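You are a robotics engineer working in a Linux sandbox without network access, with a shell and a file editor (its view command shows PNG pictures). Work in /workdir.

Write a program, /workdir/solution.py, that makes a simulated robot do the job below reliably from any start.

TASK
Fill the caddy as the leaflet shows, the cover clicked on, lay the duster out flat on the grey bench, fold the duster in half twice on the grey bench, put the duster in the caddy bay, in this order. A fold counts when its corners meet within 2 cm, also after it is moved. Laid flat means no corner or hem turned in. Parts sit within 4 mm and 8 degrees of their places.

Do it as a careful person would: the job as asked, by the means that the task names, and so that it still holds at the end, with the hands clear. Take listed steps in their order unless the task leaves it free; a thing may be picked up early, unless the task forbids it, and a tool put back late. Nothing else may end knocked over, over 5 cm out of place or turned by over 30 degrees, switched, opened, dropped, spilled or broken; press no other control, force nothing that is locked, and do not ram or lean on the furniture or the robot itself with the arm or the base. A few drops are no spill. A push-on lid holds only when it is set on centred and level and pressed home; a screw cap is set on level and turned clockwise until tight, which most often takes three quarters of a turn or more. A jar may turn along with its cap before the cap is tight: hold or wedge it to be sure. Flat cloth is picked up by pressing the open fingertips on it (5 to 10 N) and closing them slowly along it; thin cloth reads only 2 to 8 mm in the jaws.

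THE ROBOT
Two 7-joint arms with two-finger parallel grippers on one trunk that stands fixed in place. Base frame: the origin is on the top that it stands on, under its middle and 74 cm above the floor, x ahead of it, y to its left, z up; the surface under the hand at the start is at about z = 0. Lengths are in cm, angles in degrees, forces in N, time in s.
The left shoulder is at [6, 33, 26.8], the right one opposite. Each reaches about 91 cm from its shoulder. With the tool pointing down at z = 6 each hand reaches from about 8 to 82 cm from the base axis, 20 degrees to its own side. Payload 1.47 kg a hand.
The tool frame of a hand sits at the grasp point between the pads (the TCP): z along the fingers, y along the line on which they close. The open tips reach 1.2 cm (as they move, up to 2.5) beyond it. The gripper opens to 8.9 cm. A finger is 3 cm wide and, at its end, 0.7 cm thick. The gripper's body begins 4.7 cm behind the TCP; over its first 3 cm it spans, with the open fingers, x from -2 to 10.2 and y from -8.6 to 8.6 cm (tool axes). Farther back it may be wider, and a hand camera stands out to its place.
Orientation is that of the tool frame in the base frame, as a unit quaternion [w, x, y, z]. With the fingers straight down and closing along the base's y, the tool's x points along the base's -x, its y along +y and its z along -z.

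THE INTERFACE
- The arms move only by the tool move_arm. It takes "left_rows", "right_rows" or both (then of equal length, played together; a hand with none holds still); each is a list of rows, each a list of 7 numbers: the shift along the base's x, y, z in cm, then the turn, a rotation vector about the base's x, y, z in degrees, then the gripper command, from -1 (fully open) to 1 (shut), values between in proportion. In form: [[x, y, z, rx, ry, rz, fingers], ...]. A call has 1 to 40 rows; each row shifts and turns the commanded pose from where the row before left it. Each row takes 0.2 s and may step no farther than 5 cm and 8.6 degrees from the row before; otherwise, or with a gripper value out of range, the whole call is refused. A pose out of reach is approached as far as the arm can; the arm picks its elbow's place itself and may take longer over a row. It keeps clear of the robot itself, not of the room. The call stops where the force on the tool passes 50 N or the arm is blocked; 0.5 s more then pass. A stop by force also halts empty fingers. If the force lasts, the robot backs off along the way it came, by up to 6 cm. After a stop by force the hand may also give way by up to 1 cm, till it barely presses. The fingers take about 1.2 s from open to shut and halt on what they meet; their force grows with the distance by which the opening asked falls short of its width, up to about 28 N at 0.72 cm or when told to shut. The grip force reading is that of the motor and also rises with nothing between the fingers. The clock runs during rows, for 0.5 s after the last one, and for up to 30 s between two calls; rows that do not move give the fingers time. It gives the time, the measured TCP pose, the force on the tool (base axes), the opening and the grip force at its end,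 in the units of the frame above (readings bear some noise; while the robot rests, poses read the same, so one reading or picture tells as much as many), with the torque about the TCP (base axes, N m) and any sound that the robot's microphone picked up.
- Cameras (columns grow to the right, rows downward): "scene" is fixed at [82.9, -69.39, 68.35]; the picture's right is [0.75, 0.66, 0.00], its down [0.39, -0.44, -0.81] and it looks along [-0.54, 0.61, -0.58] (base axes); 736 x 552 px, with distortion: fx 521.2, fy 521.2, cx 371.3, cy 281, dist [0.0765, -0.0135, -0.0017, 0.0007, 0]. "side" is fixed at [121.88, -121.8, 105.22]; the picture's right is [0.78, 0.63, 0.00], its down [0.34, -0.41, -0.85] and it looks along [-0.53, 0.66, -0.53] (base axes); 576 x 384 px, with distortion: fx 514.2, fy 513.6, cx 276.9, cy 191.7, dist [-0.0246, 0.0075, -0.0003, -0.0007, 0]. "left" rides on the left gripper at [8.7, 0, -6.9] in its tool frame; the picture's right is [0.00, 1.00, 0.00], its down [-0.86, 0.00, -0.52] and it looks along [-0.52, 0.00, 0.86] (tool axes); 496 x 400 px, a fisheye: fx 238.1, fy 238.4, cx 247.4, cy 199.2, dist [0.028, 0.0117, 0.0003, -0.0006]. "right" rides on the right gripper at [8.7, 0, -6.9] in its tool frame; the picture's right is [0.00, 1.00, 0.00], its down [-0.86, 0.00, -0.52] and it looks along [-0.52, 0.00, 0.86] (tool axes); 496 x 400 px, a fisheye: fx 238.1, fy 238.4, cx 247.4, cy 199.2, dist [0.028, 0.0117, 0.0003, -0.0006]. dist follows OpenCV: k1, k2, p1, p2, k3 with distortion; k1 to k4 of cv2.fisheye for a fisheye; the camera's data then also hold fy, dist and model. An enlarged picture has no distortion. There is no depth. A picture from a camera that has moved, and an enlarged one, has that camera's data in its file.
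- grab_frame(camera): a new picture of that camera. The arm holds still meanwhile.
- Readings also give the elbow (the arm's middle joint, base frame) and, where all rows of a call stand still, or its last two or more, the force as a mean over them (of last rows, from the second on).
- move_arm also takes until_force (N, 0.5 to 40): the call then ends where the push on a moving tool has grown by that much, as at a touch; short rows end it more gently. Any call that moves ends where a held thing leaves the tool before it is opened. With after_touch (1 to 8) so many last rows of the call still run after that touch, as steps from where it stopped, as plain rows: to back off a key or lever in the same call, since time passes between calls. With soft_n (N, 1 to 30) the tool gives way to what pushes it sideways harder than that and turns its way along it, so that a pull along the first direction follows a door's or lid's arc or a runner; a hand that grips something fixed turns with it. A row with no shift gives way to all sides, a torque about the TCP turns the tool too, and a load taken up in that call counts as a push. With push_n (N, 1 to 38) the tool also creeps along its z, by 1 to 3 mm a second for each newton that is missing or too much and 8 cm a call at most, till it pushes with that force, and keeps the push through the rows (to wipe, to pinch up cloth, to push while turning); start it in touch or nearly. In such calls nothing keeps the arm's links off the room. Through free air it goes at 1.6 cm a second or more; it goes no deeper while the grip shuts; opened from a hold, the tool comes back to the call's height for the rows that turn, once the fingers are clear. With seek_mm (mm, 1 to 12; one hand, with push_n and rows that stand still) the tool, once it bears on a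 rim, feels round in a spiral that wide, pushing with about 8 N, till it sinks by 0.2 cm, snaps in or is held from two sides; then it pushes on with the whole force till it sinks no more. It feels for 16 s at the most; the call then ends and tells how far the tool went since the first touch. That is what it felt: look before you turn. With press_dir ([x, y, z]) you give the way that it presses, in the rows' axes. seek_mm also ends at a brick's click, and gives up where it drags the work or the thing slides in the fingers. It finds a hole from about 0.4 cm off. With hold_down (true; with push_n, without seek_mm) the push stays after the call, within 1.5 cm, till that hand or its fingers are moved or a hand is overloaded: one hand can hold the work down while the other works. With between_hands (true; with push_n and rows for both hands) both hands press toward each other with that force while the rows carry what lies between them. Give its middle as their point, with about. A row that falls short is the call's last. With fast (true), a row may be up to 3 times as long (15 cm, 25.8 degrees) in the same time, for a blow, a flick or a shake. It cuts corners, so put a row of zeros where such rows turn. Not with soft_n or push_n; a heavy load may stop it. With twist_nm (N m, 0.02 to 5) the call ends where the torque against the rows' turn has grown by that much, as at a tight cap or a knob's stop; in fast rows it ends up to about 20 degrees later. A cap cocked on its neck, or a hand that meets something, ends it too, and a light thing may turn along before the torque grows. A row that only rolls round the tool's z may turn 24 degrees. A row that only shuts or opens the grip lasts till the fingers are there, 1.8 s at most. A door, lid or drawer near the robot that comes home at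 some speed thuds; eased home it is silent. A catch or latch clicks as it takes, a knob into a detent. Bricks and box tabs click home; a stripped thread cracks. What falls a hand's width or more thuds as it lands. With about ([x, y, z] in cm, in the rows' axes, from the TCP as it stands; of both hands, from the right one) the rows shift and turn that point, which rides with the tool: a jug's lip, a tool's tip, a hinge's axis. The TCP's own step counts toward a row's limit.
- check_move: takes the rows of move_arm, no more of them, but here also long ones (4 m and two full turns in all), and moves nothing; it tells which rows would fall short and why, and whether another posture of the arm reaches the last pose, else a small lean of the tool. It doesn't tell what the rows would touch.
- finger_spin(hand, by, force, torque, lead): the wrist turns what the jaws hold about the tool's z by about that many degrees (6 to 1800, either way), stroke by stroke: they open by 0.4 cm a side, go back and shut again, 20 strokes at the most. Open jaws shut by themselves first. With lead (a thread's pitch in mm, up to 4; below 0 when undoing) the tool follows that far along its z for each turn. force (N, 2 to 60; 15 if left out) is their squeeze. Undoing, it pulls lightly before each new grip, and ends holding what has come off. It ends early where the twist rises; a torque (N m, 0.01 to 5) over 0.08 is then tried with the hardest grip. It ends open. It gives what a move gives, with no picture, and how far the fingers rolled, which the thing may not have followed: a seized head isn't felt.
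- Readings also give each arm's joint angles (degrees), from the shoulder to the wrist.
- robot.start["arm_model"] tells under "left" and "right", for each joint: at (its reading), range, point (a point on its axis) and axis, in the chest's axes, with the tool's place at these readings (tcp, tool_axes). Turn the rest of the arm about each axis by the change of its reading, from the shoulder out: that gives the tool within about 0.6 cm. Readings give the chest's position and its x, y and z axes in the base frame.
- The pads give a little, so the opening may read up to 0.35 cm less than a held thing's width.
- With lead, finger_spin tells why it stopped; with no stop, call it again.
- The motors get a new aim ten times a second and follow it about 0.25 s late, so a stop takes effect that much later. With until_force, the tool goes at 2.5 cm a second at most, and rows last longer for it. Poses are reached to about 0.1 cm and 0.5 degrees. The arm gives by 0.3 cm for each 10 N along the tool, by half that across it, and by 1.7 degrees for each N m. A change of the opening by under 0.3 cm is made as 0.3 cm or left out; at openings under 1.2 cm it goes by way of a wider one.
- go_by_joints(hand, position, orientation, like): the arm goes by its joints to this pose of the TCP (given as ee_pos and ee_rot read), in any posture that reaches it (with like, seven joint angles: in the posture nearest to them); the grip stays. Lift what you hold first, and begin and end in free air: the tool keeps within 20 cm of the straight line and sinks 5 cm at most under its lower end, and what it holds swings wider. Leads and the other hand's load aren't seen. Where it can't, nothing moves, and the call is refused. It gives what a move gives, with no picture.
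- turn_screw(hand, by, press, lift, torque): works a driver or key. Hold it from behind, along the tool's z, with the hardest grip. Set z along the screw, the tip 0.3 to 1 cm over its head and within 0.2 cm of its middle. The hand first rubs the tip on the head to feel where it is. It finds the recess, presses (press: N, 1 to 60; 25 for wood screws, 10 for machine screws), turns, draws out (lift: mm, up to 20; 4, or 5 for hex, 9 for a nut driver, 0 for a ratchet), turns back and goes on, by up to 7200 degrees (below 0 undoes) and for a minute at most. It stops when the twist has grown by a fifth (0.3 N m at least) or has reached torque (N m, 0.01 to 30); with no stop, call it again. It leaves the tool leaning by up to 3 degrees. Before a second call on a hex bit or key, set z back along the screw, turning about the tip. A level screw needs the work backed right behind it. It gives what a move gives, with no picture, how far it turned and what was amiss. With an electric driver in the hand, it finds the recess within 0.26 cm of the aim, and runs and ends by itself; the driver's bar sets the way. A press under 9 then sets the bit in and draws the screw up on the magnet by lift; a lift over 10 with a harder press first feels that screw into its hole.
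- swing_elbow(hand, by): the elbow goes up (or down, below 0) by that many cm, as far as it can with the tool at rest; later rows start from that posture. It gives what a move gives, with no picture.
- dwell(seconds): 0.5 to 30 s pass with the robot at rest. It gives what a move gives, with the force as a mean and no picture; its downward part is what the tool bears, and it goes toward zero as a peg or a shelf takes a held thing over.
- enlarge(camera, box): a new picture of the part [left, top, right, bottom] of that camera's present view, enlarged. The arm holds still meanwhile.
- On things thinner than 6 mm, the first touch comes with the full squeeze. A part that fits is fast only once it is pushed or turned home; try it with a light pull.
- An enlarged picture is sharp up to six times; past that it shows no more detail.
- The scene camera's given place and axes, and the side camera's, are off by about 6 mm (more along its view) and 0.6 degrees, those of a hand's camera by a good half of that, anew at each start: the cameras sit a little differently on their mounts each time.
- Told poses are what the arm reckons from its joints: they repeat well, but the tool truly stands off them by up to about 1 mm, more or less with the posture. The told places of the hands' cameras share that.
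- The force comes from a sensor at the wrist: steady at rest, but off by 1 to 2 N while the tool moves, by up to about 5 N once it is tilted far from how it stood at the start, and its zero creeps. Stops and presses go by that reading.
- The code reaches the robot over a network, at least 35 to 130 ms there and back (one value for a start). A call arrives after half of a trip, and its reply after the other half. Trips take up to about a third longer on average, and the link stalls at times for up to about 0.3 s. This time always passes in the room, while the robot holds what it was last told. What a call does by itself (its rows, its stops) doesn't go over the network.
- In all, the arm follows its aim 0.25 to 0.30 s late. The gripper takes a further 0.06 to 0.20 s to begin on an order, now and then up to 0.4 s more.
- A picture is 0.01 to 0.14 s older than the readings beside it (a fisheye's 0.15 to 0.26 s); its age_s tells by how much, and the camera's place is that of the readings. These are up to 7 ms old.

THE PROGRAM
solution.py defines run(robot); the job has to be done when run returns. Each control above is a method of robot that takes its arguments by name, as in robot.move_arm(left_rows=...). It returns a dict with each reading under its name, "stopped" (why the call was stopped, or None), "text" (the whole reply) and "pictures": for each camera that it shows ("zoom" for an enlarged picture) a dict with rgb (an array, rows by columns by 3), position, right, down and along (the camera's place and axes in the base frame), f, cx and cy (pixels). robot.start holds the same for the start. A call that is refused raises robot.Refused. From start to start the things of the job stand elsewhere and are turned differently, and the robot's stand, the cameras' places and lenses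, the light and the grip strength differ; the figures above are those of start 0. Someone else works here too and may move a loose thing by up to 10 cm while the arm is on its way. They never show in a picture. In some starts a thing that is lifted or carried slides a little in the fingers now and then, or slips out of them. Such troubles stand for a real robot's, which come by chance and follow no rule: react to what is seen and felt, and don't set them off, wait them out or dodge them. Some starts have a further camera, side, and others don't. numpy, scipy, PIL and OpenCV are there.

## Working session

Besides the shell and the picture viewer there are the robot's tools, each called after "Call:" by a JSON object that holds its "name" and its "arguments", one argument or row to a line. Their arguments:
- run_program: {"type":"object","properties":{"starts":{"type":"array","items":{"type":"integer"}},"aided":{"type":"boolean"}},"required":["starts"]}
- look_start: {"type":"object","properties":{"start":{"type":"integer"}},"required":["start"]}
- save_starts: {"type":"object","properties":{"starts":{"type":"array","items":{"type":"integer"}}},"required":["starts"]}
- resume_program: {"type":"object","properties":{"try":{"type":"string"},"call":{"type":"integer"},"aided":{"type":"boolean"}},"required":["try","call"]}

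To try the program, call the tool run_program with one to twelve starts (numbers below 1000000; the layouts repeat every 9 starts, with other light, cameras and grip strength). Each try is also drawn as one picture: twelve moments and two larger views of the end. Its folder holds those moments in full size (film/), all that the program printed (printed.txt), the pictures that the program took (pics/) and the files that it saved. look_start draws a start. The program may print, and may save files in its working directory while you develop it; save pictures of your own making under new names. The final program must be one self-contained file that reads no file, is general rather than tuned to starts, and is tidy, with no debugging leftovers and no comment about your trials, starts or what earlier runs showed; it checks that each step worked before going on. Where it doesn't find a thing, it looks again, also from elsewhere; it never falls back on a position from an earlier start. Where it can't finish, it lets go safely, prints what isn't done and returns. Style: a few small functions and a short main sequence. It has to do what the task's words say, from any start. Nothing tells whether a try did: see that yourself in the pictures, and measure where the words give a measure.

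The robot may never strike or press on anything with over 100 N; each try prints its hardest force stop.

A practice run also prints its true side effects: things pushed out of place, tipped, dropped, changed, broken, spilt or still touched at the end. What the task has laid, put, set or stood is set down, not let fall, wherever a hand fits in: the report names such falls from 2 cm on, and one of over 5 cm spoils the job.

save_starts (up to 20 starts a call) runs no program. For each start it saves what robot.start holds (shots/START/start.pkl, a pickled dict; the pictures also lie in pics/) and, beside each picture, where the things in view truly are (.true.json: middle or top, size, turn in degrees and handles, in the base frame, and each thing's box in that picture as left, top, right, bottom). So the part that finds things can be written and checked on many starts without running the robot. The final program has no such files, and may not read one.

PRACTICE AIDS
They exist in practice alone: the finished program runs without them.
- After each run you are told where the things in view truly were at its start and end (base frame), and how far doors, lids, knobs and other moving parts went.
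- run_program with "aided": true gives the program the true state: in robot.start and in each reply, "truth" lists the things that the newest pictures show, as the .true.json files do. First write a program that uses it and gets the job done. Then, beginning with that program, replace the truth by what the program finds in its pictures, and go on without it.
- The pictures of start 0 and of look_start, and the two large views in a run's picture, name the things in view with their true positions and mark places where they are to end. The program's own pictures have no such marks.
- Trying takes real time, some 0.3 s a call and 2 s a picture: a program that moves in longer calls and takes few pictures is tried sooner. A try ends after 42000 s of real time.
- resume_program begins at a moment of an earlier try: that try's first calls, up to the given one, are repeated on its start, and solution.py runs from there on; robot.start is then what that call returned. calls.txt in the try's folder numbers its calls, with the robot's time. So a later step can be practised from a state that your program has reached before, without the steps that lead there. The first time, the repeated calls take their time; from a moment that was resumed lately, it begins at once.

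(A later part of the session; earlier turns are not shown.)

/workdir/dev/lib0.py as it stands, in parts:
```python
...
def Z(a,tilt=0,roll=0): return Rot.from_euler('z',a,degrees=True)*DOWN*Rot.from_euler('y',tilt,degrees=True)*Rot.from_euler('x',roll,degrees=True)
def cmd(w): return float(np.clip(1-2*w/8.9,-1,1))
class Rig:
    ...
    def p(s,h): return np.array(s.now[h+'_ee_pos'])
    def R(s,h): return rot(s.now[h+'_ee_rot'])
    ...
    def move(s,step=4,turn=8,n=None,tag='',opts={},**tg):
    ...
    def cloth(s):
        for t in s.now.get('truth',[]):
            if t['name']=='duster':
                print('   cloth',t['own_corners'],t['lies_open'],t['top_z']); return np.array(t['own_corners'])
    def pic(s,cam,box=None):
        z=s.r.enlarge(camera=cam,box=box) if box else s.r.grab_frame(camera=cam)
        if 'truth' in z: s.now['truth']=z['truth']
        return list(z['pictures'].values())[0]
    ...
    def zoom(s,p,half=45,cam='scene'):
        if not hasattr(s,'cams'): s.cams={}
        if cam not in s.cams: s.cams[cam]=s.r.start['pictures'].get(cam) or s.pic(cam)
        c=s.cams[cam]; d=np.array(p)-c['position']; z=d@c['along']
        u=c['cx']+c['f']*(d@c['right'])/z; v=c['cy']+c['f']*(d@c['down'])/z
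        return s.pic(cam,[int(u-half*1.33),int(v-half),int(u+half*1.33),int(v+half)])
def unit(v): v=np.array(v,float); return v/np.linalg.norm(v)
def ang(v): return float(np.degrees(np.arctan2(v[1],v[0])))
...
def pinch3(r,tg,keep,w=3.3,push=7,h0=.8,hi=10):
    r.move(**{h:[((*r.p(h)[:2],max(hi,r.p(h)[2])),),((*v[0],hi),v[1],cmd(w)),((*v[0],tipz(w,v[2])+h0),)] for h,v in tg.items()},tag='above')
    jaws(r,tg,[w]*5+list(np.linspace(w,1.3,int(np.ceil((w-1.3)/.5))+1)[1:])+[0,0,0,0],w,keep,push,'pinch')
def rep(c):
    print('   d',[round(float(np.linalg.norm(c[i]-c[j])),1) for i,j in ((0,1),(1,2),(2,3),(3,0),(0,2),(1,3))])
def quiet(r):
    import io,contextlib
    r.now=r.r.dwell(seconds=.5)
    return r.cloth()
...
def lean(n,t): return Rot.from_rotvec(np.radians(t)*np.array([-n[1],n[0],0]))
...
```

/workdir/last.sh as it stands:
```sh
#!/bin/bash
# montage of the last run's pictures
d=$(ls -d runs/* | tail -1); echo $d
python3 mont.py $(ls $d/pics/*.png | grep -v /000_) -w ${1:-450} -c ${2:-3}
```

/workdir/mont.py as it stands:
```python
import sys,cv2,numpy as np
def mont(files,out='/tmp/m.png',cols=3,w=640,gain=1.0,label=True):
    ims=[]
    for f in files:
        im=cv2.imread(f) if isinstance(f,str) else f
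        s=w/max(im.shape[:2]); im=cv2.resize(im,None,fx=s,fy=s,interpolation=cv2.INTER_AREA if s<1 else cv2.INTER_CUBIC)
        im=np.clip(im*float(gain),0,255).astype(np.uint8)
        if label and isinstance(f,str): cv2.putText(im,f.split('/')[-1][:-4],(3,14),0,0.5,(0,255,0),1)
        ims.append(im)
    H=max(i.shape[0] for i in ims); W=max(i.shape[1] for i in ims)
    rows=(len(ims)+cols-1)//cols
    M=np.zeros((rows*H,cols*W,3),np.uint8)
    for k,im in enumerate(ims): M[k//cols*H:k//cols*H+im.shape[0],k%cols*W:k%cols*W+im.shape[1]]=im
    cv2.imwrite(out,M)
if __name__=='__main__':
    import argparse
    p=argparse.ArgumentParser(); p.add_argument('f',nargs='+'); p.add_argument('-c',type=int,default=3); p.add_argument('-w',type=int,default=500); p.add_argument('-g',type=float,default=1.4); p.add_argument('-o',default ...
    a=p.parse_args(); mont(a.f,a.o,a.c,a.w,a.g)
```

View /tmp/m.png

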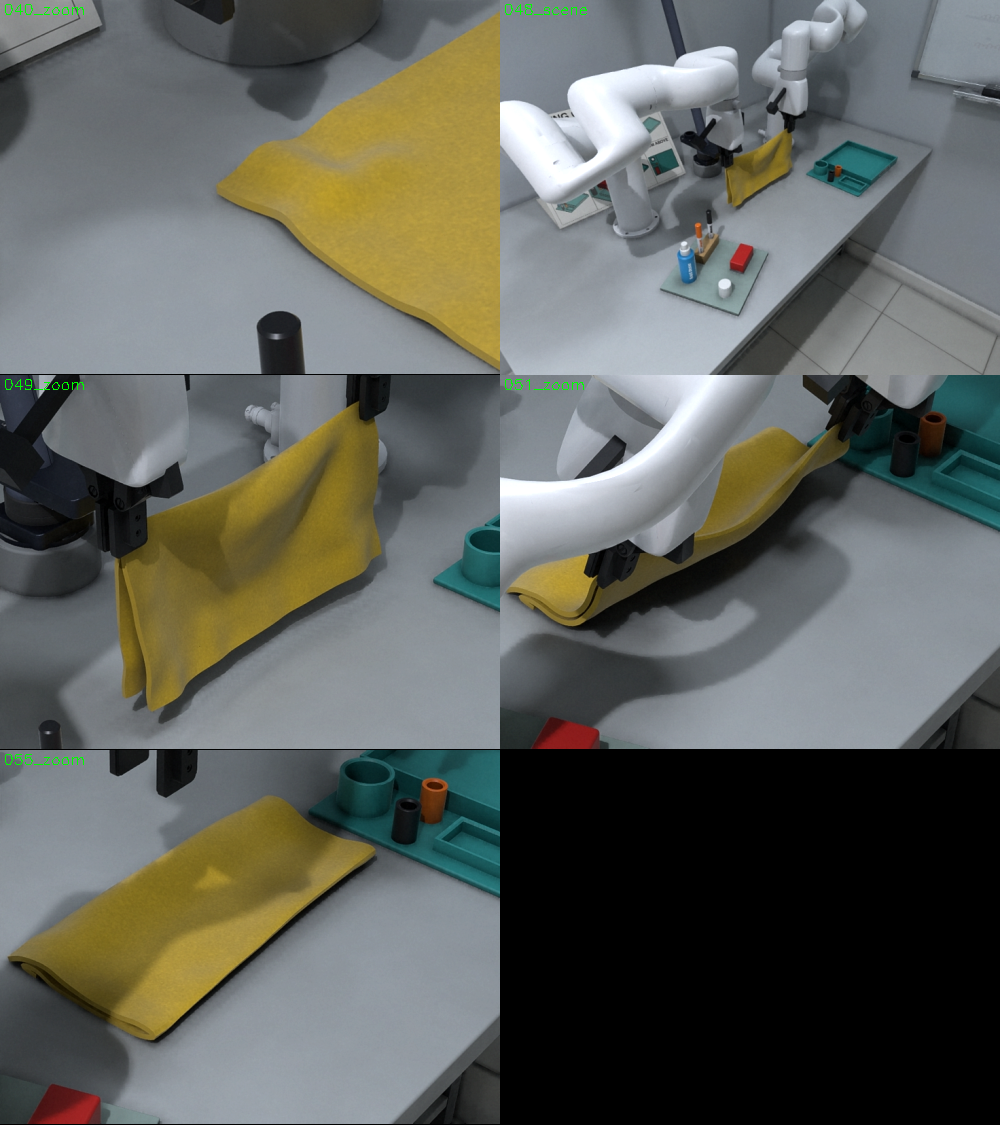

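```bash
cd /workdir
python3 -c "
import pickle,numpy as np
d=pickle.load(open('shots/0/start.pkl','rb'))
for h in ('left','right'): print(d['arm_model'][h])
print(d.keys()); print(d['text'])
for s in (2,3,8,11): 
  d=pickle.load(open(f'shots/{s}/start.pkl','rb')); print(d['left_joint angles'],d['right_joint angles'],d['left_ee_pos'],d['right_ee_pos'],d['left_ee_rot'],d['right_ee_rot'],d['chest position'],d['arm_model']['left']['point'][0])
"; tail -22 runs/016_start0/printed.txt | head -5; python3 mont.py runs/016_start0/film/*.png -w 400 -c 4
```

```text
{'at': [40.0, -9.13, -12.49, 122.44, -2.14, 66.49, -151.52], 'range': [[-175.0, 175.0], [-116.0, 118.0], [-175.0, 175.0], [-3.0, 181.0], [-175.0, 175.0], [-95.0, 178.0], [-175.0, 175.0]], 'point': [[6.0, 33.0, 0.0], [6.0, 33.0, 0.0], [2.44, 35.99, 28.93], [7.04, 33.6, 29.75], [37.49, 17.39, 23.19], [37.49, 17.39, 23.19], [44.17, 13.76, 13.48]], 'axis': [[0.0, 0.0, -1.0], [0.6427, 0.7661, 0.0], [0.1216, -0.102, -0.9873], [0.464, 0.8852, -0.0343], [-0.8057, 0.4378, 0.3989], [0.4774, 0.8787, -0.0001], [0.0001, 0.0001, 1.0]], 'slides': [False, False, False, False, False, False, False], 'tcp': [44.17, 13.76, -1.5], 'tool_axes': [[-1.0, 0.0006, 0.0001], [0.0006, 1.0, -0.0001], [-0.0001, -0.0001, -1.0]]}
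{'at': [61.15, -34.83, -24.27, 125.65, -13.65, 86.73, -138.25], 'range': [[-175.0, 175.0], [-116.0, 118.0], [-175.0, 175.0], [-3.0, 181.0], [-175.0, 175.0], [-95.0, 178.0], [-175.0, 175.0]], 'point': [[6.0, -33.0, 0.0], [6.0, -33.0, 0.0], [-2.07, -47.66, 24.05], [1.71, -45.26, 26.79], [28.8, -23.63, 32.41], [28.8, -23.63, 32.41], [34.5, -18.58, 22.72]], 'axis': [[0.0, 0.0, 1.0], [-0.8759, 0.4825, 0.0], [-0.2756, -0.5003, 0.8209], [-0.6357, 0.7354, 0.2347], [0.7465, 0.663, -0.0554], [-0.6641, 0.7477, -0.001], [0.0019, 0.0004, -1.0]], 'slides': [False, False, False, False, False, False, False], 'tcp': [34.53, -18.58, 7.74], 'tool_axes': [[-1.0, 0.0024, -0.0019], [0.0024, 1.0, 0.0004], [0.0019, 0.0004, -1.0]]}
dict_keys(['stopped', 'text', 't', 'left_ee_pos', 'left_ee_rot', 'left_force', 'left_torque', 'left_grip_width', 'left_gripper_force', 'left_joint angles', 'left_elbow', 'right_ee_pos', 'right_ee_rot', 'right_force', 'right_torque', 'right_grip_width', 'right_gripper_force', 'right_joint angles', 'right_elbow', 'chest position', 'chest axes', 'pictures', 'arm_model'])
t: 0.0
left_ee_pos: [44.15, 13.74, 25.3]
left_ee_rot: [0.0, 0.0, 1.0, 0.0]
left_force: [0.0, 0.0, 0.0]
left_torque: [0.0, 0.0, 0.0]
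left_grip_width: 8.88
left_gripper_force: 0.3
left_joint angles: [40.0, -9.1, -12.5, 122.4, -2.1, 66.5, -151.5]
left_elbow: [7.1, 33.58, 56.5]
right_ee_pos: [34.54, -18.58, 34.55]
right_ee_rot: [0.001, 0.001, 1.0, 0.0]
right_force: [0.0, 0.0, 0.0]
right_torque: [0.0, 0.0, 0.0]
right_grip_width: 8.88
right_gripper_force: 0.0
right_joint angles: [61.2, -34.8, -24.3, 125.7, -13.7, 86.7, -138.3]
right_elbow: [1.7, -45.3, 53.6]
chest position: [0.0, -0.01, 26.79]
chest axes: [[1.0, -0.0002, 0.0], [0.0002, 1.0, 0.0], [0.0, 0.0, 1.0]]
[68.2, -38.8, -40.4, 129.3, -24.2, 82.9, -142.2] [27.6, -5.5, 1.8, 117.1, 0.2, 68.3, -150.7] [39.0, 24.95, 30.25] [44.98, -10.99, 26.35] [0.0, 0.0, 1.0, 0.0] [0.0, 0.0, 1.0, 0.001] [-0.0, 0.0, 26.8] [6.0, 33.0, 0.0]
[63.7, -46.7, -35.3, 126.6, -25.0, 93.9, -144.0] [53.7, -17.7, -15.3, 114.9, -4.6, 82.3, -140.3] [35.89, 29.19, 34.66] [37.85, -10.38, 34.61] [0.0, 0.0, 1.0, 0.001] [-0.001, 0.0, 1.0, 0.001] [0.01, 0.01, 26.8] [6.0, 33.0, 0.0]
[76.2, -54.6, -49.9, 132.2, -38.6, 90.0, -138.3] [26.2, -2.5, 5.4, 112.3, 0.2, 70.2, -148.5] [39.14, 31.02, 27.91] [45.49, -8.62, 27.35] [0.0, 0.0, 1.0, 0.0] [0.0, 0.0, 1.0, 0.0] [0.01, -0.01, 26.81] [6.0, 33.0, 0.0]
[33.8, -36.1, -18.2, 128.7, -10.6, 86.1, -160.3] [42.0, -12.6, -3.2, 116.2, -0.6, 76.4, -140.9] [36.21, 28.82, 34.0] [38.47, -7.22, 31.36] [0.0, 0.0, 1.0, 0.0] [0.0, 0.0, 1.0, 0.001] [-0.01, -0.0, 26.81] [6.0, 33.0, 0.0]
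   cloth [[8.7, 17.3, 0.4], [9.0, -11.3, 0.3], [38.1, -11.5, 0.3], [38.0, 18.1, 0.7]] 0.99 1.2
[103.0, -74.7, -53.0, 149.5, -50.8, 95.6, -101.1] [71.3, -39.0, 10.7, 168.8, 8.7, 50.3, -106.1] [29.99 19.98 19.91] [10.02 -8.83 11.97]
[ t=61 real=2] l [27.94 19.96 14.99] F[-0.1, 0.1, 0.1] w4.49 g0.0 r [ 28.06 -14.01  14.98] F[0.3, -0.1, 0.0] w5.04 g0.1 
[above t=64 real=4] l [23.34 17.7   3.18] F[0.1, -0.2, -0.1] w4.49 g0.0 r [ 23.17 -11.4    3.09] F[-0.3, 0.1, 0.2] w4.45 g0.0 
[pinch t=70 real=28] l [23.47 17.57  2.81] F[-0.8, -1.0, 9.3] w0.48 g16.9 r [ 23.37 -11.34   2.82] F[1.1, -0.2, 9.1] w0.4 g28.3 
```

View /tmp/m.png

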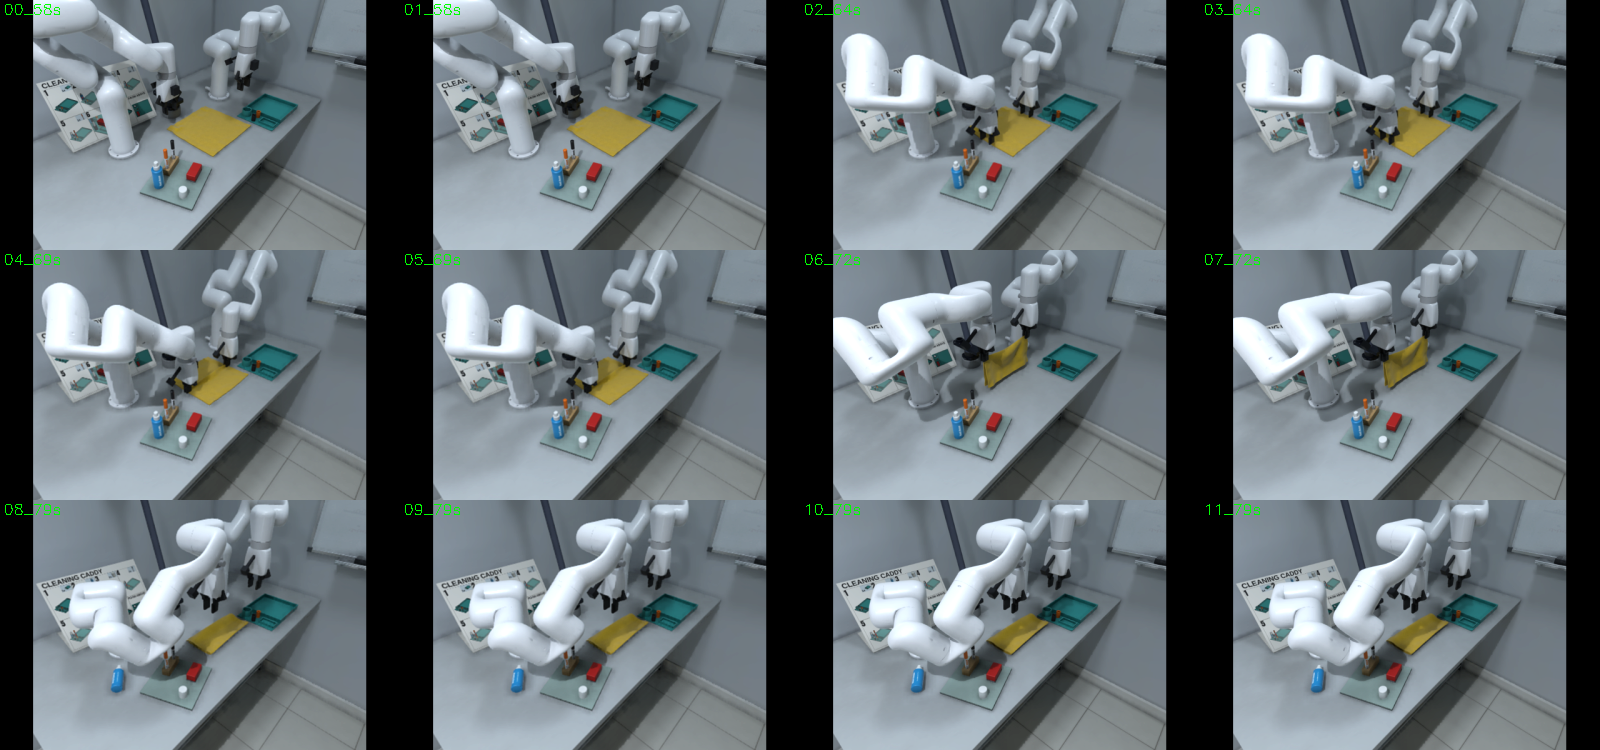

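```bash
cd /workdir
cat > dev/kin.py <<'E'
class Arm:
    """Kinematics of one arm, for many postures at once."""

    def __init__(self, model, chest):
        self.at = np.array(model['at'])
        self.range = np.array(model['range'])
        self.points = np.array(model['point']) + chest
        self.axes = np.array([unit(a) for a in model['axis']])
        self.tcp = np.array(model['tcp']) + chest
        self.tool = Rot.from_matrix(np.array(model['tool_axes']).T).as_matrix()
        self.shoulder = self.points[0]

    def forward(self, q):
        """Tool position and axes, and each joint's point and axis."""
        turn, shift = np.tile(np.eye(3), (len(q), 1, 1)), np.zeros((len(q), 3))
        points, axes = [], []
        for point, axis, angle in zip(self.points, self.axes, (q - self.at).T):
            points.append(turn @ point + shift)
            axes.append(turn @ axis)
            turn = turn @ Rot.from_rotvec(np.outer(angle, axis), degrees=True).as_matrix()
            shift = points[-1] - turn @ point
        return turn @ self.tcp + shift, turn @ self.tool, np.stack(points, 1), np.stack(axes, 1)

    def step(self, q, p, R, free=np.ones(7)):
        """One least-motion step toward a pose, and the miss before it."""
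        tcp, tool, points, axes = self.forward(q)
        J = np.concatenate([np.cross(axes, tcp[:, None] - points) / 30, axes], 2) * free[:, None]
        miss = np.c_[(p - tcp) / 30, Rot.from_matrix(R @ tool.swapaxes(1, 2)).as_rotvec()]
        size = np.linalg.norm(miss, axis=1)
        pull = np.linalg.solve(J.swapaxes(1, 2) @ J + 1e-3 * np.eye(6), miss[..., None])
        dq = (J @ pull)[..., 0]
        dq /= np.maximum(1, np.abs(dq).max(1, keepdims=True) / .5)
        return q + np.degrees(dq), 30 * size

    def upright(self, p, R):
        """The postures with the elbow straight up that reach these poses."""
        q = np.tile([0., 0, 0, 125, 0, 55, 0], (len(p), 1))
        out = p - 20 * R[:, :, 2] - self.shoulder
        q[:, 0] = np.degrees(np.arctan2(out[:, 1], out[:, 0])) * self.axes[0, 2]
        tool = self.forward(q)[1]
        roll = tool.swapaxes(1, 2) @ R
        q[:, 6] = np.degrees(np.arctan2(roll[:, 1, 0] - roll[:, 0, 1], roll[:, 0, 0] + roll[:, 1, 1]))
        q[:, 6] *= np.sign(self.axes[6] @ self.tool[:, 2])
        for _ in range(14):
            q, miss = self.step(q, p, R, np.array([1, 1, 0, 1, 1, 1, 1.]))
        q[:, 6] = (q[:, 6] + 180) % 360 - 180
        return q, miss

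    def slack(self, q):
        """How many degrees the nearest joint is from its end."""
        return np.minimum(q - self.range[:, 0], self.range[:, 1] - q).min(1)
E
cat >> dev/lib0.py <<'E'
def gojoint(r,h,p,R):
    a=Arm(r.r.start['arm_model'][h],np.array([0,0,26.8]))
    q,m=a.upright(np.array([p],float),R.as_matrix()[None])
    r.now=r.r.go_by_joints(hand=h,position=[float(x) for x in p],orientation=[float(x) for x in np.roll(R.as_quat(),1)],like=[float(x) for x in q[0]])
    print('  gj',h,q[0].round(),m.round(2),r.now[h+'_joint angles'],round(r.now['t']))
E
cat > /tmp/t.py <<'E'
exec(open('/workdir/dev/lib0.py').read());exec(open('/workdir/dev/kin.py').read())
import pickle
d=pickle.load(open('/workdir/shots/0/start.pkl','rb'))
for h,s in(('left',1),('right',-1)):
    a=Arm(d['arm_model'][h],np.array([0,0,26.8]))
    T=[((23,17*s,3),Z(90*s)),((23,17*s,3),Z(-90*s)),((42,17*s,3),Z(90*s,0,30)),((36,-26*s,10),Z(0)),((36,-30*s,10),Z(120*s,-20)),((20,20*s,34),Z(0)),((20,20*s,3),Z(0))]
    t=time.time();q,m=a.upright(np.array([t[0] for t in T],float),np.array([t[1].as_matrix() for t in T]));print(time.time()-t)
    print(np.c_[q,m,a.slack(q)].round(1)); print(a.forward(q)[2][:,3])
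E
python3 /tmp/t.py
```

```text
0.0035648345947265625
[[  43.3  -19.4    0.   176.4   -0.    23.   -46.7    0.     4.6]
 [  43.3  -19.4    0.   176.4   -0.    23.   133.3    0.     4.6]
 [  20.3    7.6    0.   148.6 -114.5   11.    42.7    0.    32.4]
 [  63.1   45.6    0.    71.8   -0.    62.6 -116.9    0.    58.1]
 [  64.    79.4    0.    10.4    1.3  109.3    4.2    7.    13.4]
 [  42.9  -56.9    0.   140.5   -0.    96.3 -137.1    0.    37.9]
 [  42.9  -32.7    0.   184.7    0.    28.  -137.1    0.    -3.7]]
[[ 2.52 36.26 56.19]
 [ 2.52 36.27 56.19]
 [14.5  29.85 55.16]
 [17.15 11.06 43.56]
 [19.05  6.24 27.05]
 [-9.89 47.75 47.21]
 [-2.36 40.76 54.3 ]]
0.0036597251892089844
[[  43.2  -19.4    0.   176.4    0.    23.   -46.8    0.     4.6]
 [  43.3  -19.4    0.   176.4    0.    23.   133.3    0.     4.6]
 [  18.9   26.     0.   117.1   10.2   65.9  -77.7    0.    63.9]
 [  63.    45.6    0.    71.8    0.    62.6 -117.     0.    58. ]
 [  64.    79.4    0.    10.4    1.3  109.3    4.2    7.    13.4]
 [  42.9  -56.9    0.   140.6    0.    96.3 -137.1    0.    37.9]
 [  42.9  -32.7    0.   184.7    0.    28.  -137.1    0.    -3.7]]
[[  2.53 -36.26  56.19]
 [  2.52 -36.27  56.19]
 [ 22.62 -27.3   50.84]
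 [ 17.16 -11.06  43.55]
 [ 19.05  -6.24  27.05]
 [ -9.89 -47.75  47.2 ]
 [ -2.35 -40.75  54.31]]
```

```bash
cd /workdir; cat >> dev/lib0.py <<'E'
def hanglay(r,hs,end,n,roll=30,path=((24,15.5),(12,11.5),(3,3.5),(0,1)),wopen=3,cam='scene'):
    # end: hand -> tip xy at the end; n: direction of travel
    R0={h:r.R(h) for h in hs}
    def pose(h,back,z):
        R=lean(n,roll*np.clip(1-back/path[0][0],0,1))*R0[h]; return (np.r_[end[h]-n*back,z]-R.apply([0,0,2.45]),R)
    em=np.mean([end[h] for h in hs],0)
    r.move(**{h:[(r.p(h)+[0,0,4],),pose(h,path[0][0],path[0][1]+1)] for h in hs},step=2,tag='hang')
    r.zoom((*(em-n*path[0][0]),9),70,cam);r.cloth()
    r.move(**{h:[pose(h,*w) for w in path] for h in hs},step=1.5,tag='lay')
    r.zoom((*(em-n*7),2),70,cam);r.cloth()
    r.move(**{h:(None,None,cmd(wopen)) for h in hs},n=1)
    r.move(**{h:[(r.p(h)+[*(n*3),6],),(r.p(h)+[*(n*3),15],R0[h])] for h in hs},step=2)
    r.zoom((*(em-n*7),1),70,cam);c=r.cloth();rep(c); return c
E
cat > dev/e9.py <<'E'
def run(robot):
    r=Rig(robot)
    c=quiet(r)
    L=(c[0,:2]+c[3,:2])/2; Rr=(c[1,:2]+c[2,:2])/2; L[0]=Rr[0]=23.3
    r.move(right=[((14,-9,22),),((28,-14,22),)])
    gojoint(r,'left',(26,17,18),Z(90)); gojoint(r,'right',(26,-13,18),Z(-90))
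    pinch3(r,{'left':(L,Z(90),0),'right':(Rr,Z(-90),0)},{'left':(0,0),'right':(0,0)},w=4.5,push=9)
    n=np.array([1.,0])
    c=hanglay(r,('left','right'),{'left':np.array([45,L[1]-.5]),'right':np.array([45,Rr[1]+.5])},n,roll=30)
E
cat dev/lib0.py dev/kin.py dev/e9.py > solution.py
```

```text
(no output)
```

Call:
{"name": "resume_program", "arguments": {
  "try": "runs/010_start0",
  "call": 27,
  "aided": true
}}

```text
start 0: the program ran to its end; ended at 89 s after 14 calls; force stops 0; side effects: none; picture: runs/017_start0/film.png
truly, at the start (base frame, cm): pump bottle middle [33.5, -36.5, 6.6], turned 111.0 degrees; slim black marker middle [29.2, -25.3, 6.9], turned 111.0 degrees; slim orange marker middle [31.2, -30.4, 6.9], turned 111.0 degrees; red eraser middle [39.7, -24.6, 2.5], turned 111.0 degrees; pump cover middle [43.2, -33.9, 2.6], turned 111.0 degrees; duster middle [27.4, 2.8, 2.0], its own corners [[36.1, 7.5, 0.3], [35.7, -2.5, 0.4], [17.6, -3.1, 0.3], [26.1, 14.9, 0.6]], 29% lying open; grey bench top [12.6, -2.0, 0.0], turned -90.0 degrees; caddy bay top [37.6, 39.0, 0.6], turned 90.0 degrees; cleaning caddy middle [37.6, 35.0, 2.0], turned 90.0 degrees; small parts board middle [36.4, -30.1, 1.9], turned 111.0 degrees
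truly, at the end (base frame, cm): pump bottle middle [33.5, -36.5, 6.6], turned 111.0 degrees; slim black marker middle [29.2, -25.3, 6.9], turned 111.0 degrees; slim orange marker middle [31.2, -30.4, 6.9], turned 111.0 degrees; red eraser middle [39.7, -24.6, 2.5], turned 111.0 degrees; pump cover middle [43.2, -33.9, 2.6], turned 111.0 degrees; duster middle [38.5, 3.3, 0.7], its own corners [[31.6, 18.0, 1.1], [31.4, -11.5, 0.8], [32.1, -11.5, 0.3], [32.5, 18.3, 0.3]], 51% lying open; grey bench top [12.6, -2.0, 0.0], turned -90.0 degrees; caddy bay top [37.6, 39.0, 0.6], turned 90.0 degrees; cleaning caddy middle [37.6, 35.0, 2.0], turned 90.0 degrees; small parts board middle [36.4, -30.1, 1.9], turned 111.0 degrees
   cloth [[8.7, 17.3, 0.4], [9.0, -11.3, 0.3], [38.1, -11.5, 0.3], [38.0, 18.1, 0.7]] 0.99 1.2
[ t=62 real=2] r [ 27.92 -13.91  22.02] F[0.0, -0.1, -0.2] w5.04 g0.1 
  gj left [ 39. -42.   0. 160.  -0.  62. -51.] [0.] [38.6, -42.3, 0.0, 160.5, 0.0, 61.8, -51.6] 64
  gj right [ 45. -35.   0. 156.   0.  59. -45.] [0.] [45.1, -35.1, 0.1, 156.3, -0.1, 58.9, -44.7] 67
[above t=69 real=8] l [23.26 17.66  3.21] F[0.0, -0.2, 0.1] w4.49 g0.0 r [ 23.34 -11.41   3.15] F[0.3, -0.1, 0.0] w4.52 g0.1 
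[pinch t=76 real=34] l [23.42 17.61  2.78] F[-1.3, -0.3, 8.6] w0.4 g28.6 r [ 23.52 -11.21   2.81] F[-1.8, 0.2, 9.6] w0.4 g27.8 
[hang t=78 real=43] l [20.79 17.3  18.59] F[0.1, -0.3, -0.3] w0.4 g28.7 r [ 20.81 -11.1   18.51] F[0.1, 0.3, -0.2] w0.4 g28.1 
   cloth [[20.5, 17.8, 2.9], [20.3, -11.4, 2.6], [22.3, -11.4, 2.5], [22.2, 18.1, 2.9]] 0.1 17.5
[lay t=84 real=69] l [46.25 17.21  3.22] F[-0.2, 0.1, 1.0] w0.4 g28.0 r [ 46.17 -11.01   3.14] F[0.0, 0.4, 0.7] w0.4 g27.8 
   cloth [[31.7, 18.0, 1.2], [31.4, -11.5, 0.8], [32.1, -11.5, 0.3], [32.5, 18.3, 0.3]] 0.51 2.3
[ t=86 real=73] l [46.17 17.22  3.18] F[-0.8, 0.0, 1.4] w3.0 g0.1 r [ 46.18 -11.01   3.14] F[-0.2, 0.2, 2.3] w3.0 g0.1 
[ t=89 real=76] l [49.33 17.25 18.11] F[0.1, -0.1, 0.0] w3.0 g0.1 r [ 49.24 -11.07  18.12] F[0.2, 0.2, -0.1] w3.0 g0.1 
   cloth [[31.6, 18.0, 1.1], [31.4, -11.5, 0.8], [32.1, -11.5, 0.3], [32.5, 18.3, 0.3]] 0.51 3.1
   d [29.5, 0.9, 29.8, 1.2, 29.5, 29.8]
```

```bash
cd /workdir; ./last.sh 450 3
```

```text
runs/017_start0
```

View /tmp/m.png

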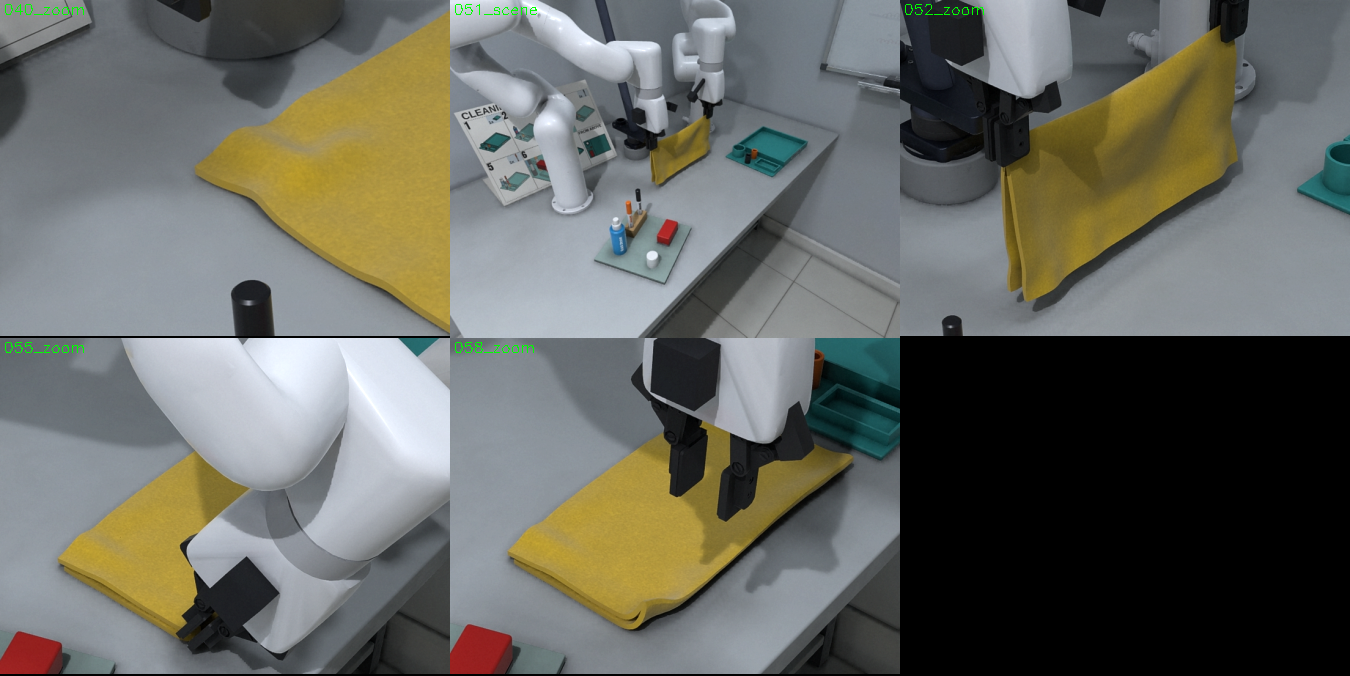

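```bash
cd /workdir; tail -2 runs/017_start0/calls.txt
cat > dev/e10.py <<'E'
def run(robot):
    r=Rig(robot)
    c=quiet(r)
    gojoint(r,'right',(30,-42,30),Z(-30)); gojoint(r,'left',(38.6,3.3,15),Z(0))
    pinch3(r,{'left':(np.array([38.5,3.3]),Z(0),0)},{'left':(0,0)},w=5,push=10,h0=1.3)
    r.move(left=((38.5,3.3,18),),step=2);r.zoom((38.5,3.3,9),70)
    r.move(left=((34,3.3,19),Z(90)),step=2,turn=5)
    c=hanglay(r,('left',),{'left':np.array([45,3.3])},np.array([1.,0]),roll=30)
E
cat dev/lib0.py dev/kin.py dev/e10.py > solution.py
```

```text
40 89.2 s move_arm
41 89.3 s enlarge
```

Call:
{"name": "resume_program", "arguments": {
  "try": "runs/017_start0",
  "call": 41,
  "aided": true
}}

```text
start 0: the program ran to its end; ended at 123 s after 16 calls; force stops 0; side effects: none; picture: runs/018_start0/film.png
truly, at the start (base frame, cm): pump bottle middle [33.5, -36.5, 6.6], turned 111.0 degrees; slim black marker middle [29.2, -25.3, 6.9], turned 111.0 degrees; slim orange marker middle [31.2, -30.4, 6.9], turned 111.0 degrees; red eraser middle [39.7, -24.6, 2.5], turned 111.0 degrees; pump cover middle [43.2, -33.9, 2.6], turned 111.0 degrees; duster middle [27.4, 2.8, 2.0], its own corners [[36.1, 7.5, 0.3], [35.7, -2.5, 0.4], [17.6, -3.1, 0.3], [26.1, 14.9, 0.6]], 29% lying open; grey bench top [12.6, -2.0, 0.0], turned -90.0 degrees; caddy bay top [37.6, 39.0, 0.6], turned 90.0 degrees; cleaning caddy middle [37.6, 35.0, 2.0], turned 90.0 degrees; small parts board middle [36.4, -30.1, 1.9], turned 111.0 degrees
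truly, at the end (base frame, cm): pump bottle middle [33.5, -36.5, 6.6], turned 111.0 degrees; slim black marker middle [29.2, -25.3, 6.9], turned 111.0 degrees; slim orange marker middle [31.2, -30.4, 6.9], turned 111.0 degrees; red eraser middle [39.7, -24.6, 2.5], turned 111.0 degrees; pump cover middle [43.2, -33.9, 2.6], turned 111.0 degrees; duster middle [39.1, 3.1, 1.2], its own corners [[32.3, -4.7, 2.0], [32.9, -3.3, 0.3], [31.5, -2.8, 0.5], [31.0, -3.0, 0.9]], 28% lying open; grey bench top [12.6, -2.0, 0.0], turned -90.0 degrees; caddy bay top [37.6, 39.0, 0.6], turned 90.0 degrees; small parts board middle [36.4, -30.1, 1.9], turned 111.0 degrees; cleaning caddy middle [37.6, 35.0, 2.0], turned 90.0 degrees
   cloth [[31.6, 18.0, 1.1], [31.4, -11.5, 0.8], [32.1, -11.5, 0.3], [32.5, 18.3, 0.3]] 0.51 3.1
  gj right [ -21.  -45.    0.  142.    0.   83. -171.] [0.] [-17.1, -44.7, -2.3, 141.9, -1.7, 82.9, -168.4] 94
  gj left [  42.    0.    0.  130.   -0.   49. -138.] [0.] [43.4, 0.6, -1.0, 129.9, -0.1, 49.7, -137.5] 96
[above t=99 real=7] l [38.43  3.3   3.59] F[0.1, -0.4, 0.1] w5.01 g0.1 
[pinch t=104 real=30] l [38.78  3.07  3.19] F[0.2, -1.0, 9.6] w0.92 g27.7 
[ t=106 real=38] l [38.12  3.61 17.39] F[-0.1, -0.3, -0.6] w0.85 g26.9 
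[ t=111 real=57] l [33.96  3.22 18.86] F[0.2, -0.2, -0.5] w0.81 g25.0 
[hang t=113 real=65] l [21.02  3.28 18.94] F[0.1, 0.0, -0.2] w0.81 g24.8 
   cloth [[18.5, -4.5, 4.2], [23.0, -2.9, 2.7], [21.8, -2.7, 2.3], [20.1, -3.0, 2.2]] 0.09 18.1
[lay t=118 real=81] l [46.28  3.21  3.41] F[-1.7, 0.3, 6.1] w0.81 g25.0 
   cloth [[32.2, -4.6, 2.0], [32.7, -3.3, 0.3], [31.3, -2.8, 0.5], [30.8, -3.0, 1.0]] 0.28 3.4
[ t=121 real=93] l [46.49  3.17  3.64] F[-0.1, 0.0, -0.1] w2.96 g0.1 
[ t=123 real=96] l [49.24  3.23 18.13] F[0.2, -0.2, -0.1] w2.96 g0.1 
   cloth [[32.3, -4.7, 2.0], [32.9, -3.3, 0.3], [31.5, -2.8, 0.5], [31.0, -3.0, 0.9]] 0.28 3.4
   d [2.3, 1.5, 0.7, 2.4, 2.5, 2.0]
```

```bash
cd /workdir; ./last.sh 450 3
```

```text
runs/018_start0
```

View /tmp/m.png

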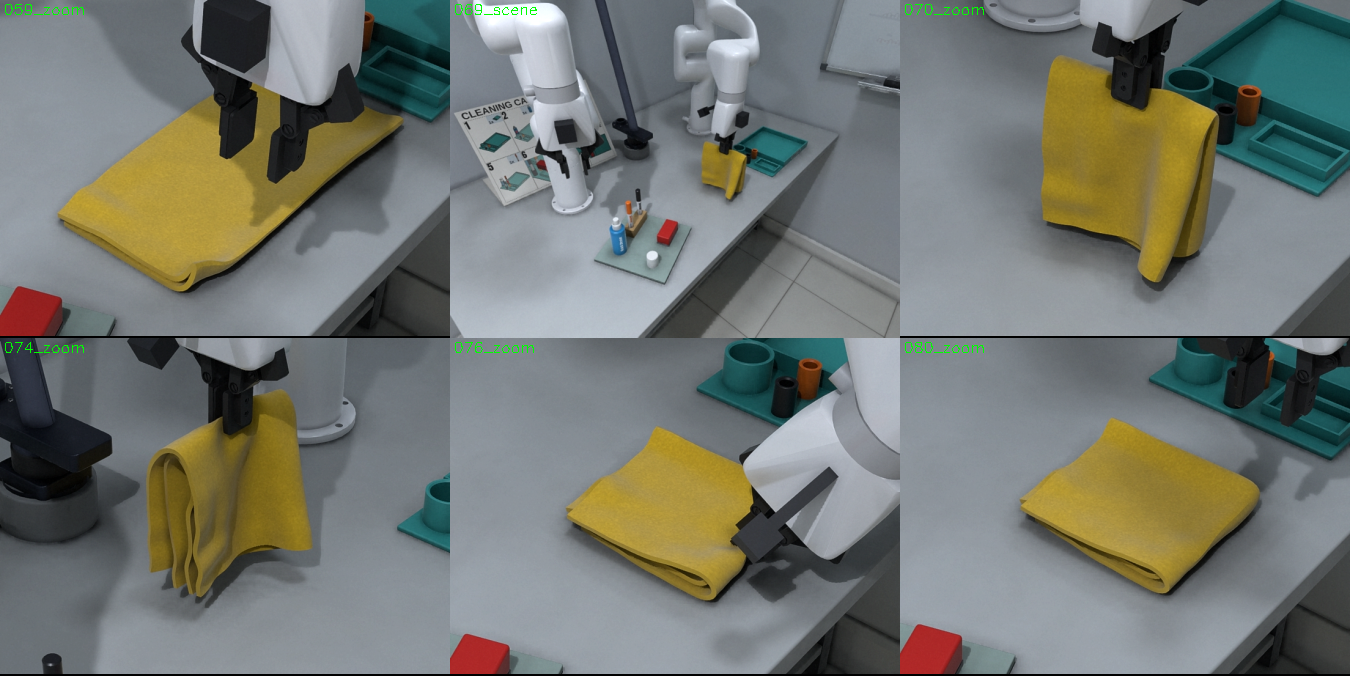

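```bash
cd /workdir
cat > dev/e11.py <<'E'
import pickle
def run(robot):
    r=Rig(robot); out=[]
    def shot(h,cam,box=None,tag=''):
        c=r.pic(cam,box); out.append(dict(tag=tag,cam=cam,pic=c,p=r.p(h),R=r.R(h).as_matrix(),w=r.now[h+'_grip_width'])); return c
    sc=robot.start['pictures']['scene']
    def zoomat(h,p,half,tag):
        c=r.zoom(p,half); out.append(dict(tag=tag,cam='scene',pic=c,p=r.p(h),R=r.R(h).as_matrix(),w=r.now[h+'_grip_width']))
    gojoint(r,'left',(36,40,30),Z(30))
    P=np.array([52,-28,42.]); d=unit(P+[0,0,6]-sc['position']); a=ang(d); t=np.degrees(np.arcsin(-d[2]))
    print(a,t)
    # tool x along the view
    gojoint(r,'right',P,Z(a-180,-t))
    print(r.R('right').as_matrix().T@d)
    for w in (8.9,4,0):
        r.move(right=(None,None,cmd(w)),n=1); zoomat('right',P-8*r.R('right').apply([0,0,1]),150,'yz')
    gojoint(r,'right',P,r.R('right')*Rot.from_euler('z',-90,degrees=True))
    zoomat('right',P-8*r.R('right').apply([0,0,1]),150,'xz')
    r.move(right=(None,None,-1),n=1)
    gojoint(r,'right',(36,-30,30),Z(-30))
    def view(h,xy,z,a,boxes,tag):
        R=Z(a); p=np.r_[xy,z]-R.apply([8.7,0,-6.9]); gojoint(r,h,p,R)
        shot(h,h,None,tag)
        for b in boxes: shot(h,h,b,tag)
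    for a in (10,100,190,280):
        view('left',np.array([37,26])-4*np.array([np.cos(np.radians(a)),np.sin(np.radians(a))]),20,a,[[128,20,368,214]],'caddy')
    for a in (20,200):
        view('left',np.array([37.6,35])-5*np.array([np.cos(np.radians(a)),np.sin(np.radians(a))]),38,a,[[120,6,376,212]],'caddyall')
    for a in (-10,-100,-190,-280):
        view('right',np.array([35,-30])-8*np.array([np.cos(np.radians(a)),np.sin(np.radians(a))]),32,a,[[128,30,368,224]],'board')
    pickle.dump(out,open('views.pkl','wb'))
E
cat dev/lib0.py dev/kin.py dev/e11.py > solution.py
```

```text
(no output)
```

Call:
{"name": "run_program", "arguments": {
  "starts": [0],
  "aided": true
}}

```text
start 0: the program crashed; ended at 5 s after 4 calls; force stops 0; side effects: none; picture: runs/019_start0/film.png
truly, at the start (base frame, cm): pump bottle middle [33.5, -36.5, 6.6], turned 111.0 degrees; slim black marker middle [29.2, -25.3, 6.9], turned 111.0 degrees; slim orange marker middle [31.2, -30.4, 6.9], turned 111.0 degrees; red eraser middle [39.7, -24.6, 2.5], turned 111.0 degrees; pump cover middle [43.2, -33.9, 2.6], turned 111.0 degrees; duster middle [27.4, 2.8, 2.0], its own corners [[36.1, 7.5, 0.3], [35.7, -2.5, 0.4], [17.6, -3.1, 0.3], [26.1, 14.9, 0.6]], 29% lying open; grey bench top [12.6, -2.0, 0.0], turned -90.0 degrees; caddy bay top [37.6, 39.0, 0.6], turned 90.0 degrees; cleaning caddy middle [37.6, 35.0, 2.0], turned 90.0 degrees; small parts board middle [36.4, -30.1, 1.9], turned 111.0 degrees
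truly, at the end (base frame, cm): pump bottle middle [33.5, -36.5, 6.6], turned 111.0 degrees; slim black marker middle [29.2, -25.3, 6.9], turned 111.0 degrees; slim orange marker middle [31.2, -30.4, 6.9], turned 111.0 degrees; red eraser middle [39.7, -24.6, 2.5], turned 111.0 degrees; pump cover middle [43.2, -33.9, 2.6], turned 111.0 degrees; duster middle [27.4, 2.8, 2.0], its own corners [[36.1, 7.5, 0.3], [35.7, -2.5, 0.4], [17.6, -3.1, 0.3], [26.1, 14.9, 0.6]], 29% lying open; grey bench top [12.6, -2.0, 0.0], turned -90.0 degrees; caddy bay top [37.6, 39.0, 0.6], turned 90.0 degrees; cleaning caddy middle [37.6, 35.0, 2.0], turned 90.0 degrees; board eraser middle [68.0, 64.6, 25.9], turned 0.0 degrees; small parts board middle [36.4, -30.1, 1.9], turned 111.0 degrees
  gj left [ -13.  -34.    0.  135.   -0.   78. -163.] [0.] [-10.5, -33.7, -2.1, 135.5, -1.2, 78.3, -162.1] 2
126.74344158879364 21.503539979706034
  gj right [  16.   -9.    0.  100.  -20.   82. -109.] [0.] [16.8, -9.1, -0.5, 99.6, -20.3, 82.2, -109.1] 4
[1. 0. 0.]
[ t=4 real=3] r [ 52.02 -28.02  41.98] F[-0.2, 0.0, -0.2] w8.88 g0.0 
Traceback (most recent call last):
  File "solution.py", line 253, in run
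    r.move(right=(None,None,cmd(w)),n=1); zoomat('right',P-8*r.R('right').apply([0,0,1]),150,'yz')
                                          ~~~~~~^^^^^^^^^^^^^^^^^^^^^^^^^^^^^^^^^^^^^^^^^^^^^^^^^^
  File "solution.py", line 245, in zoomat
    c=r.zoom(p,half); out.append(dict(tag=tag,cam='scene',pic=c,p=r.p(h),R=r.R(h).as_matrix(),w=r.now[h+'_grip_width']))
  File "solution.py", line 53, in zoom
    return s.pic(cam,[int(u-half*1.33),int(v-half),int(u+half*1.33),int(v+half)])
           ~~~~~^^^^^^^^^^^^^^^^^^^^^^^^^^^^^^^^^^^^^^^^^^^^^^^^^^^^^^^^^^^^^^^^^
  File "solution.py", line 41, in pic
    z=s.r.enlarge(camera=cam,box=box) if box else s.r.grab_frame(camera=cam)
      ~~~~~~~~~~~^^^^^^^^^^^^^^^^^^^^
Refused: -22 is not a number from 0 to 552
```

```bash
cd /workdir; sed -i 's/P=np.array(\[52,-28,42.\])/P=np.array([52,-20,24.])/; s/,150,/,100,/g' dev/e11.py; cat dev/lib0.py dev/kin.py dev/e11.py > solution.py
```

```text
(no output)
```

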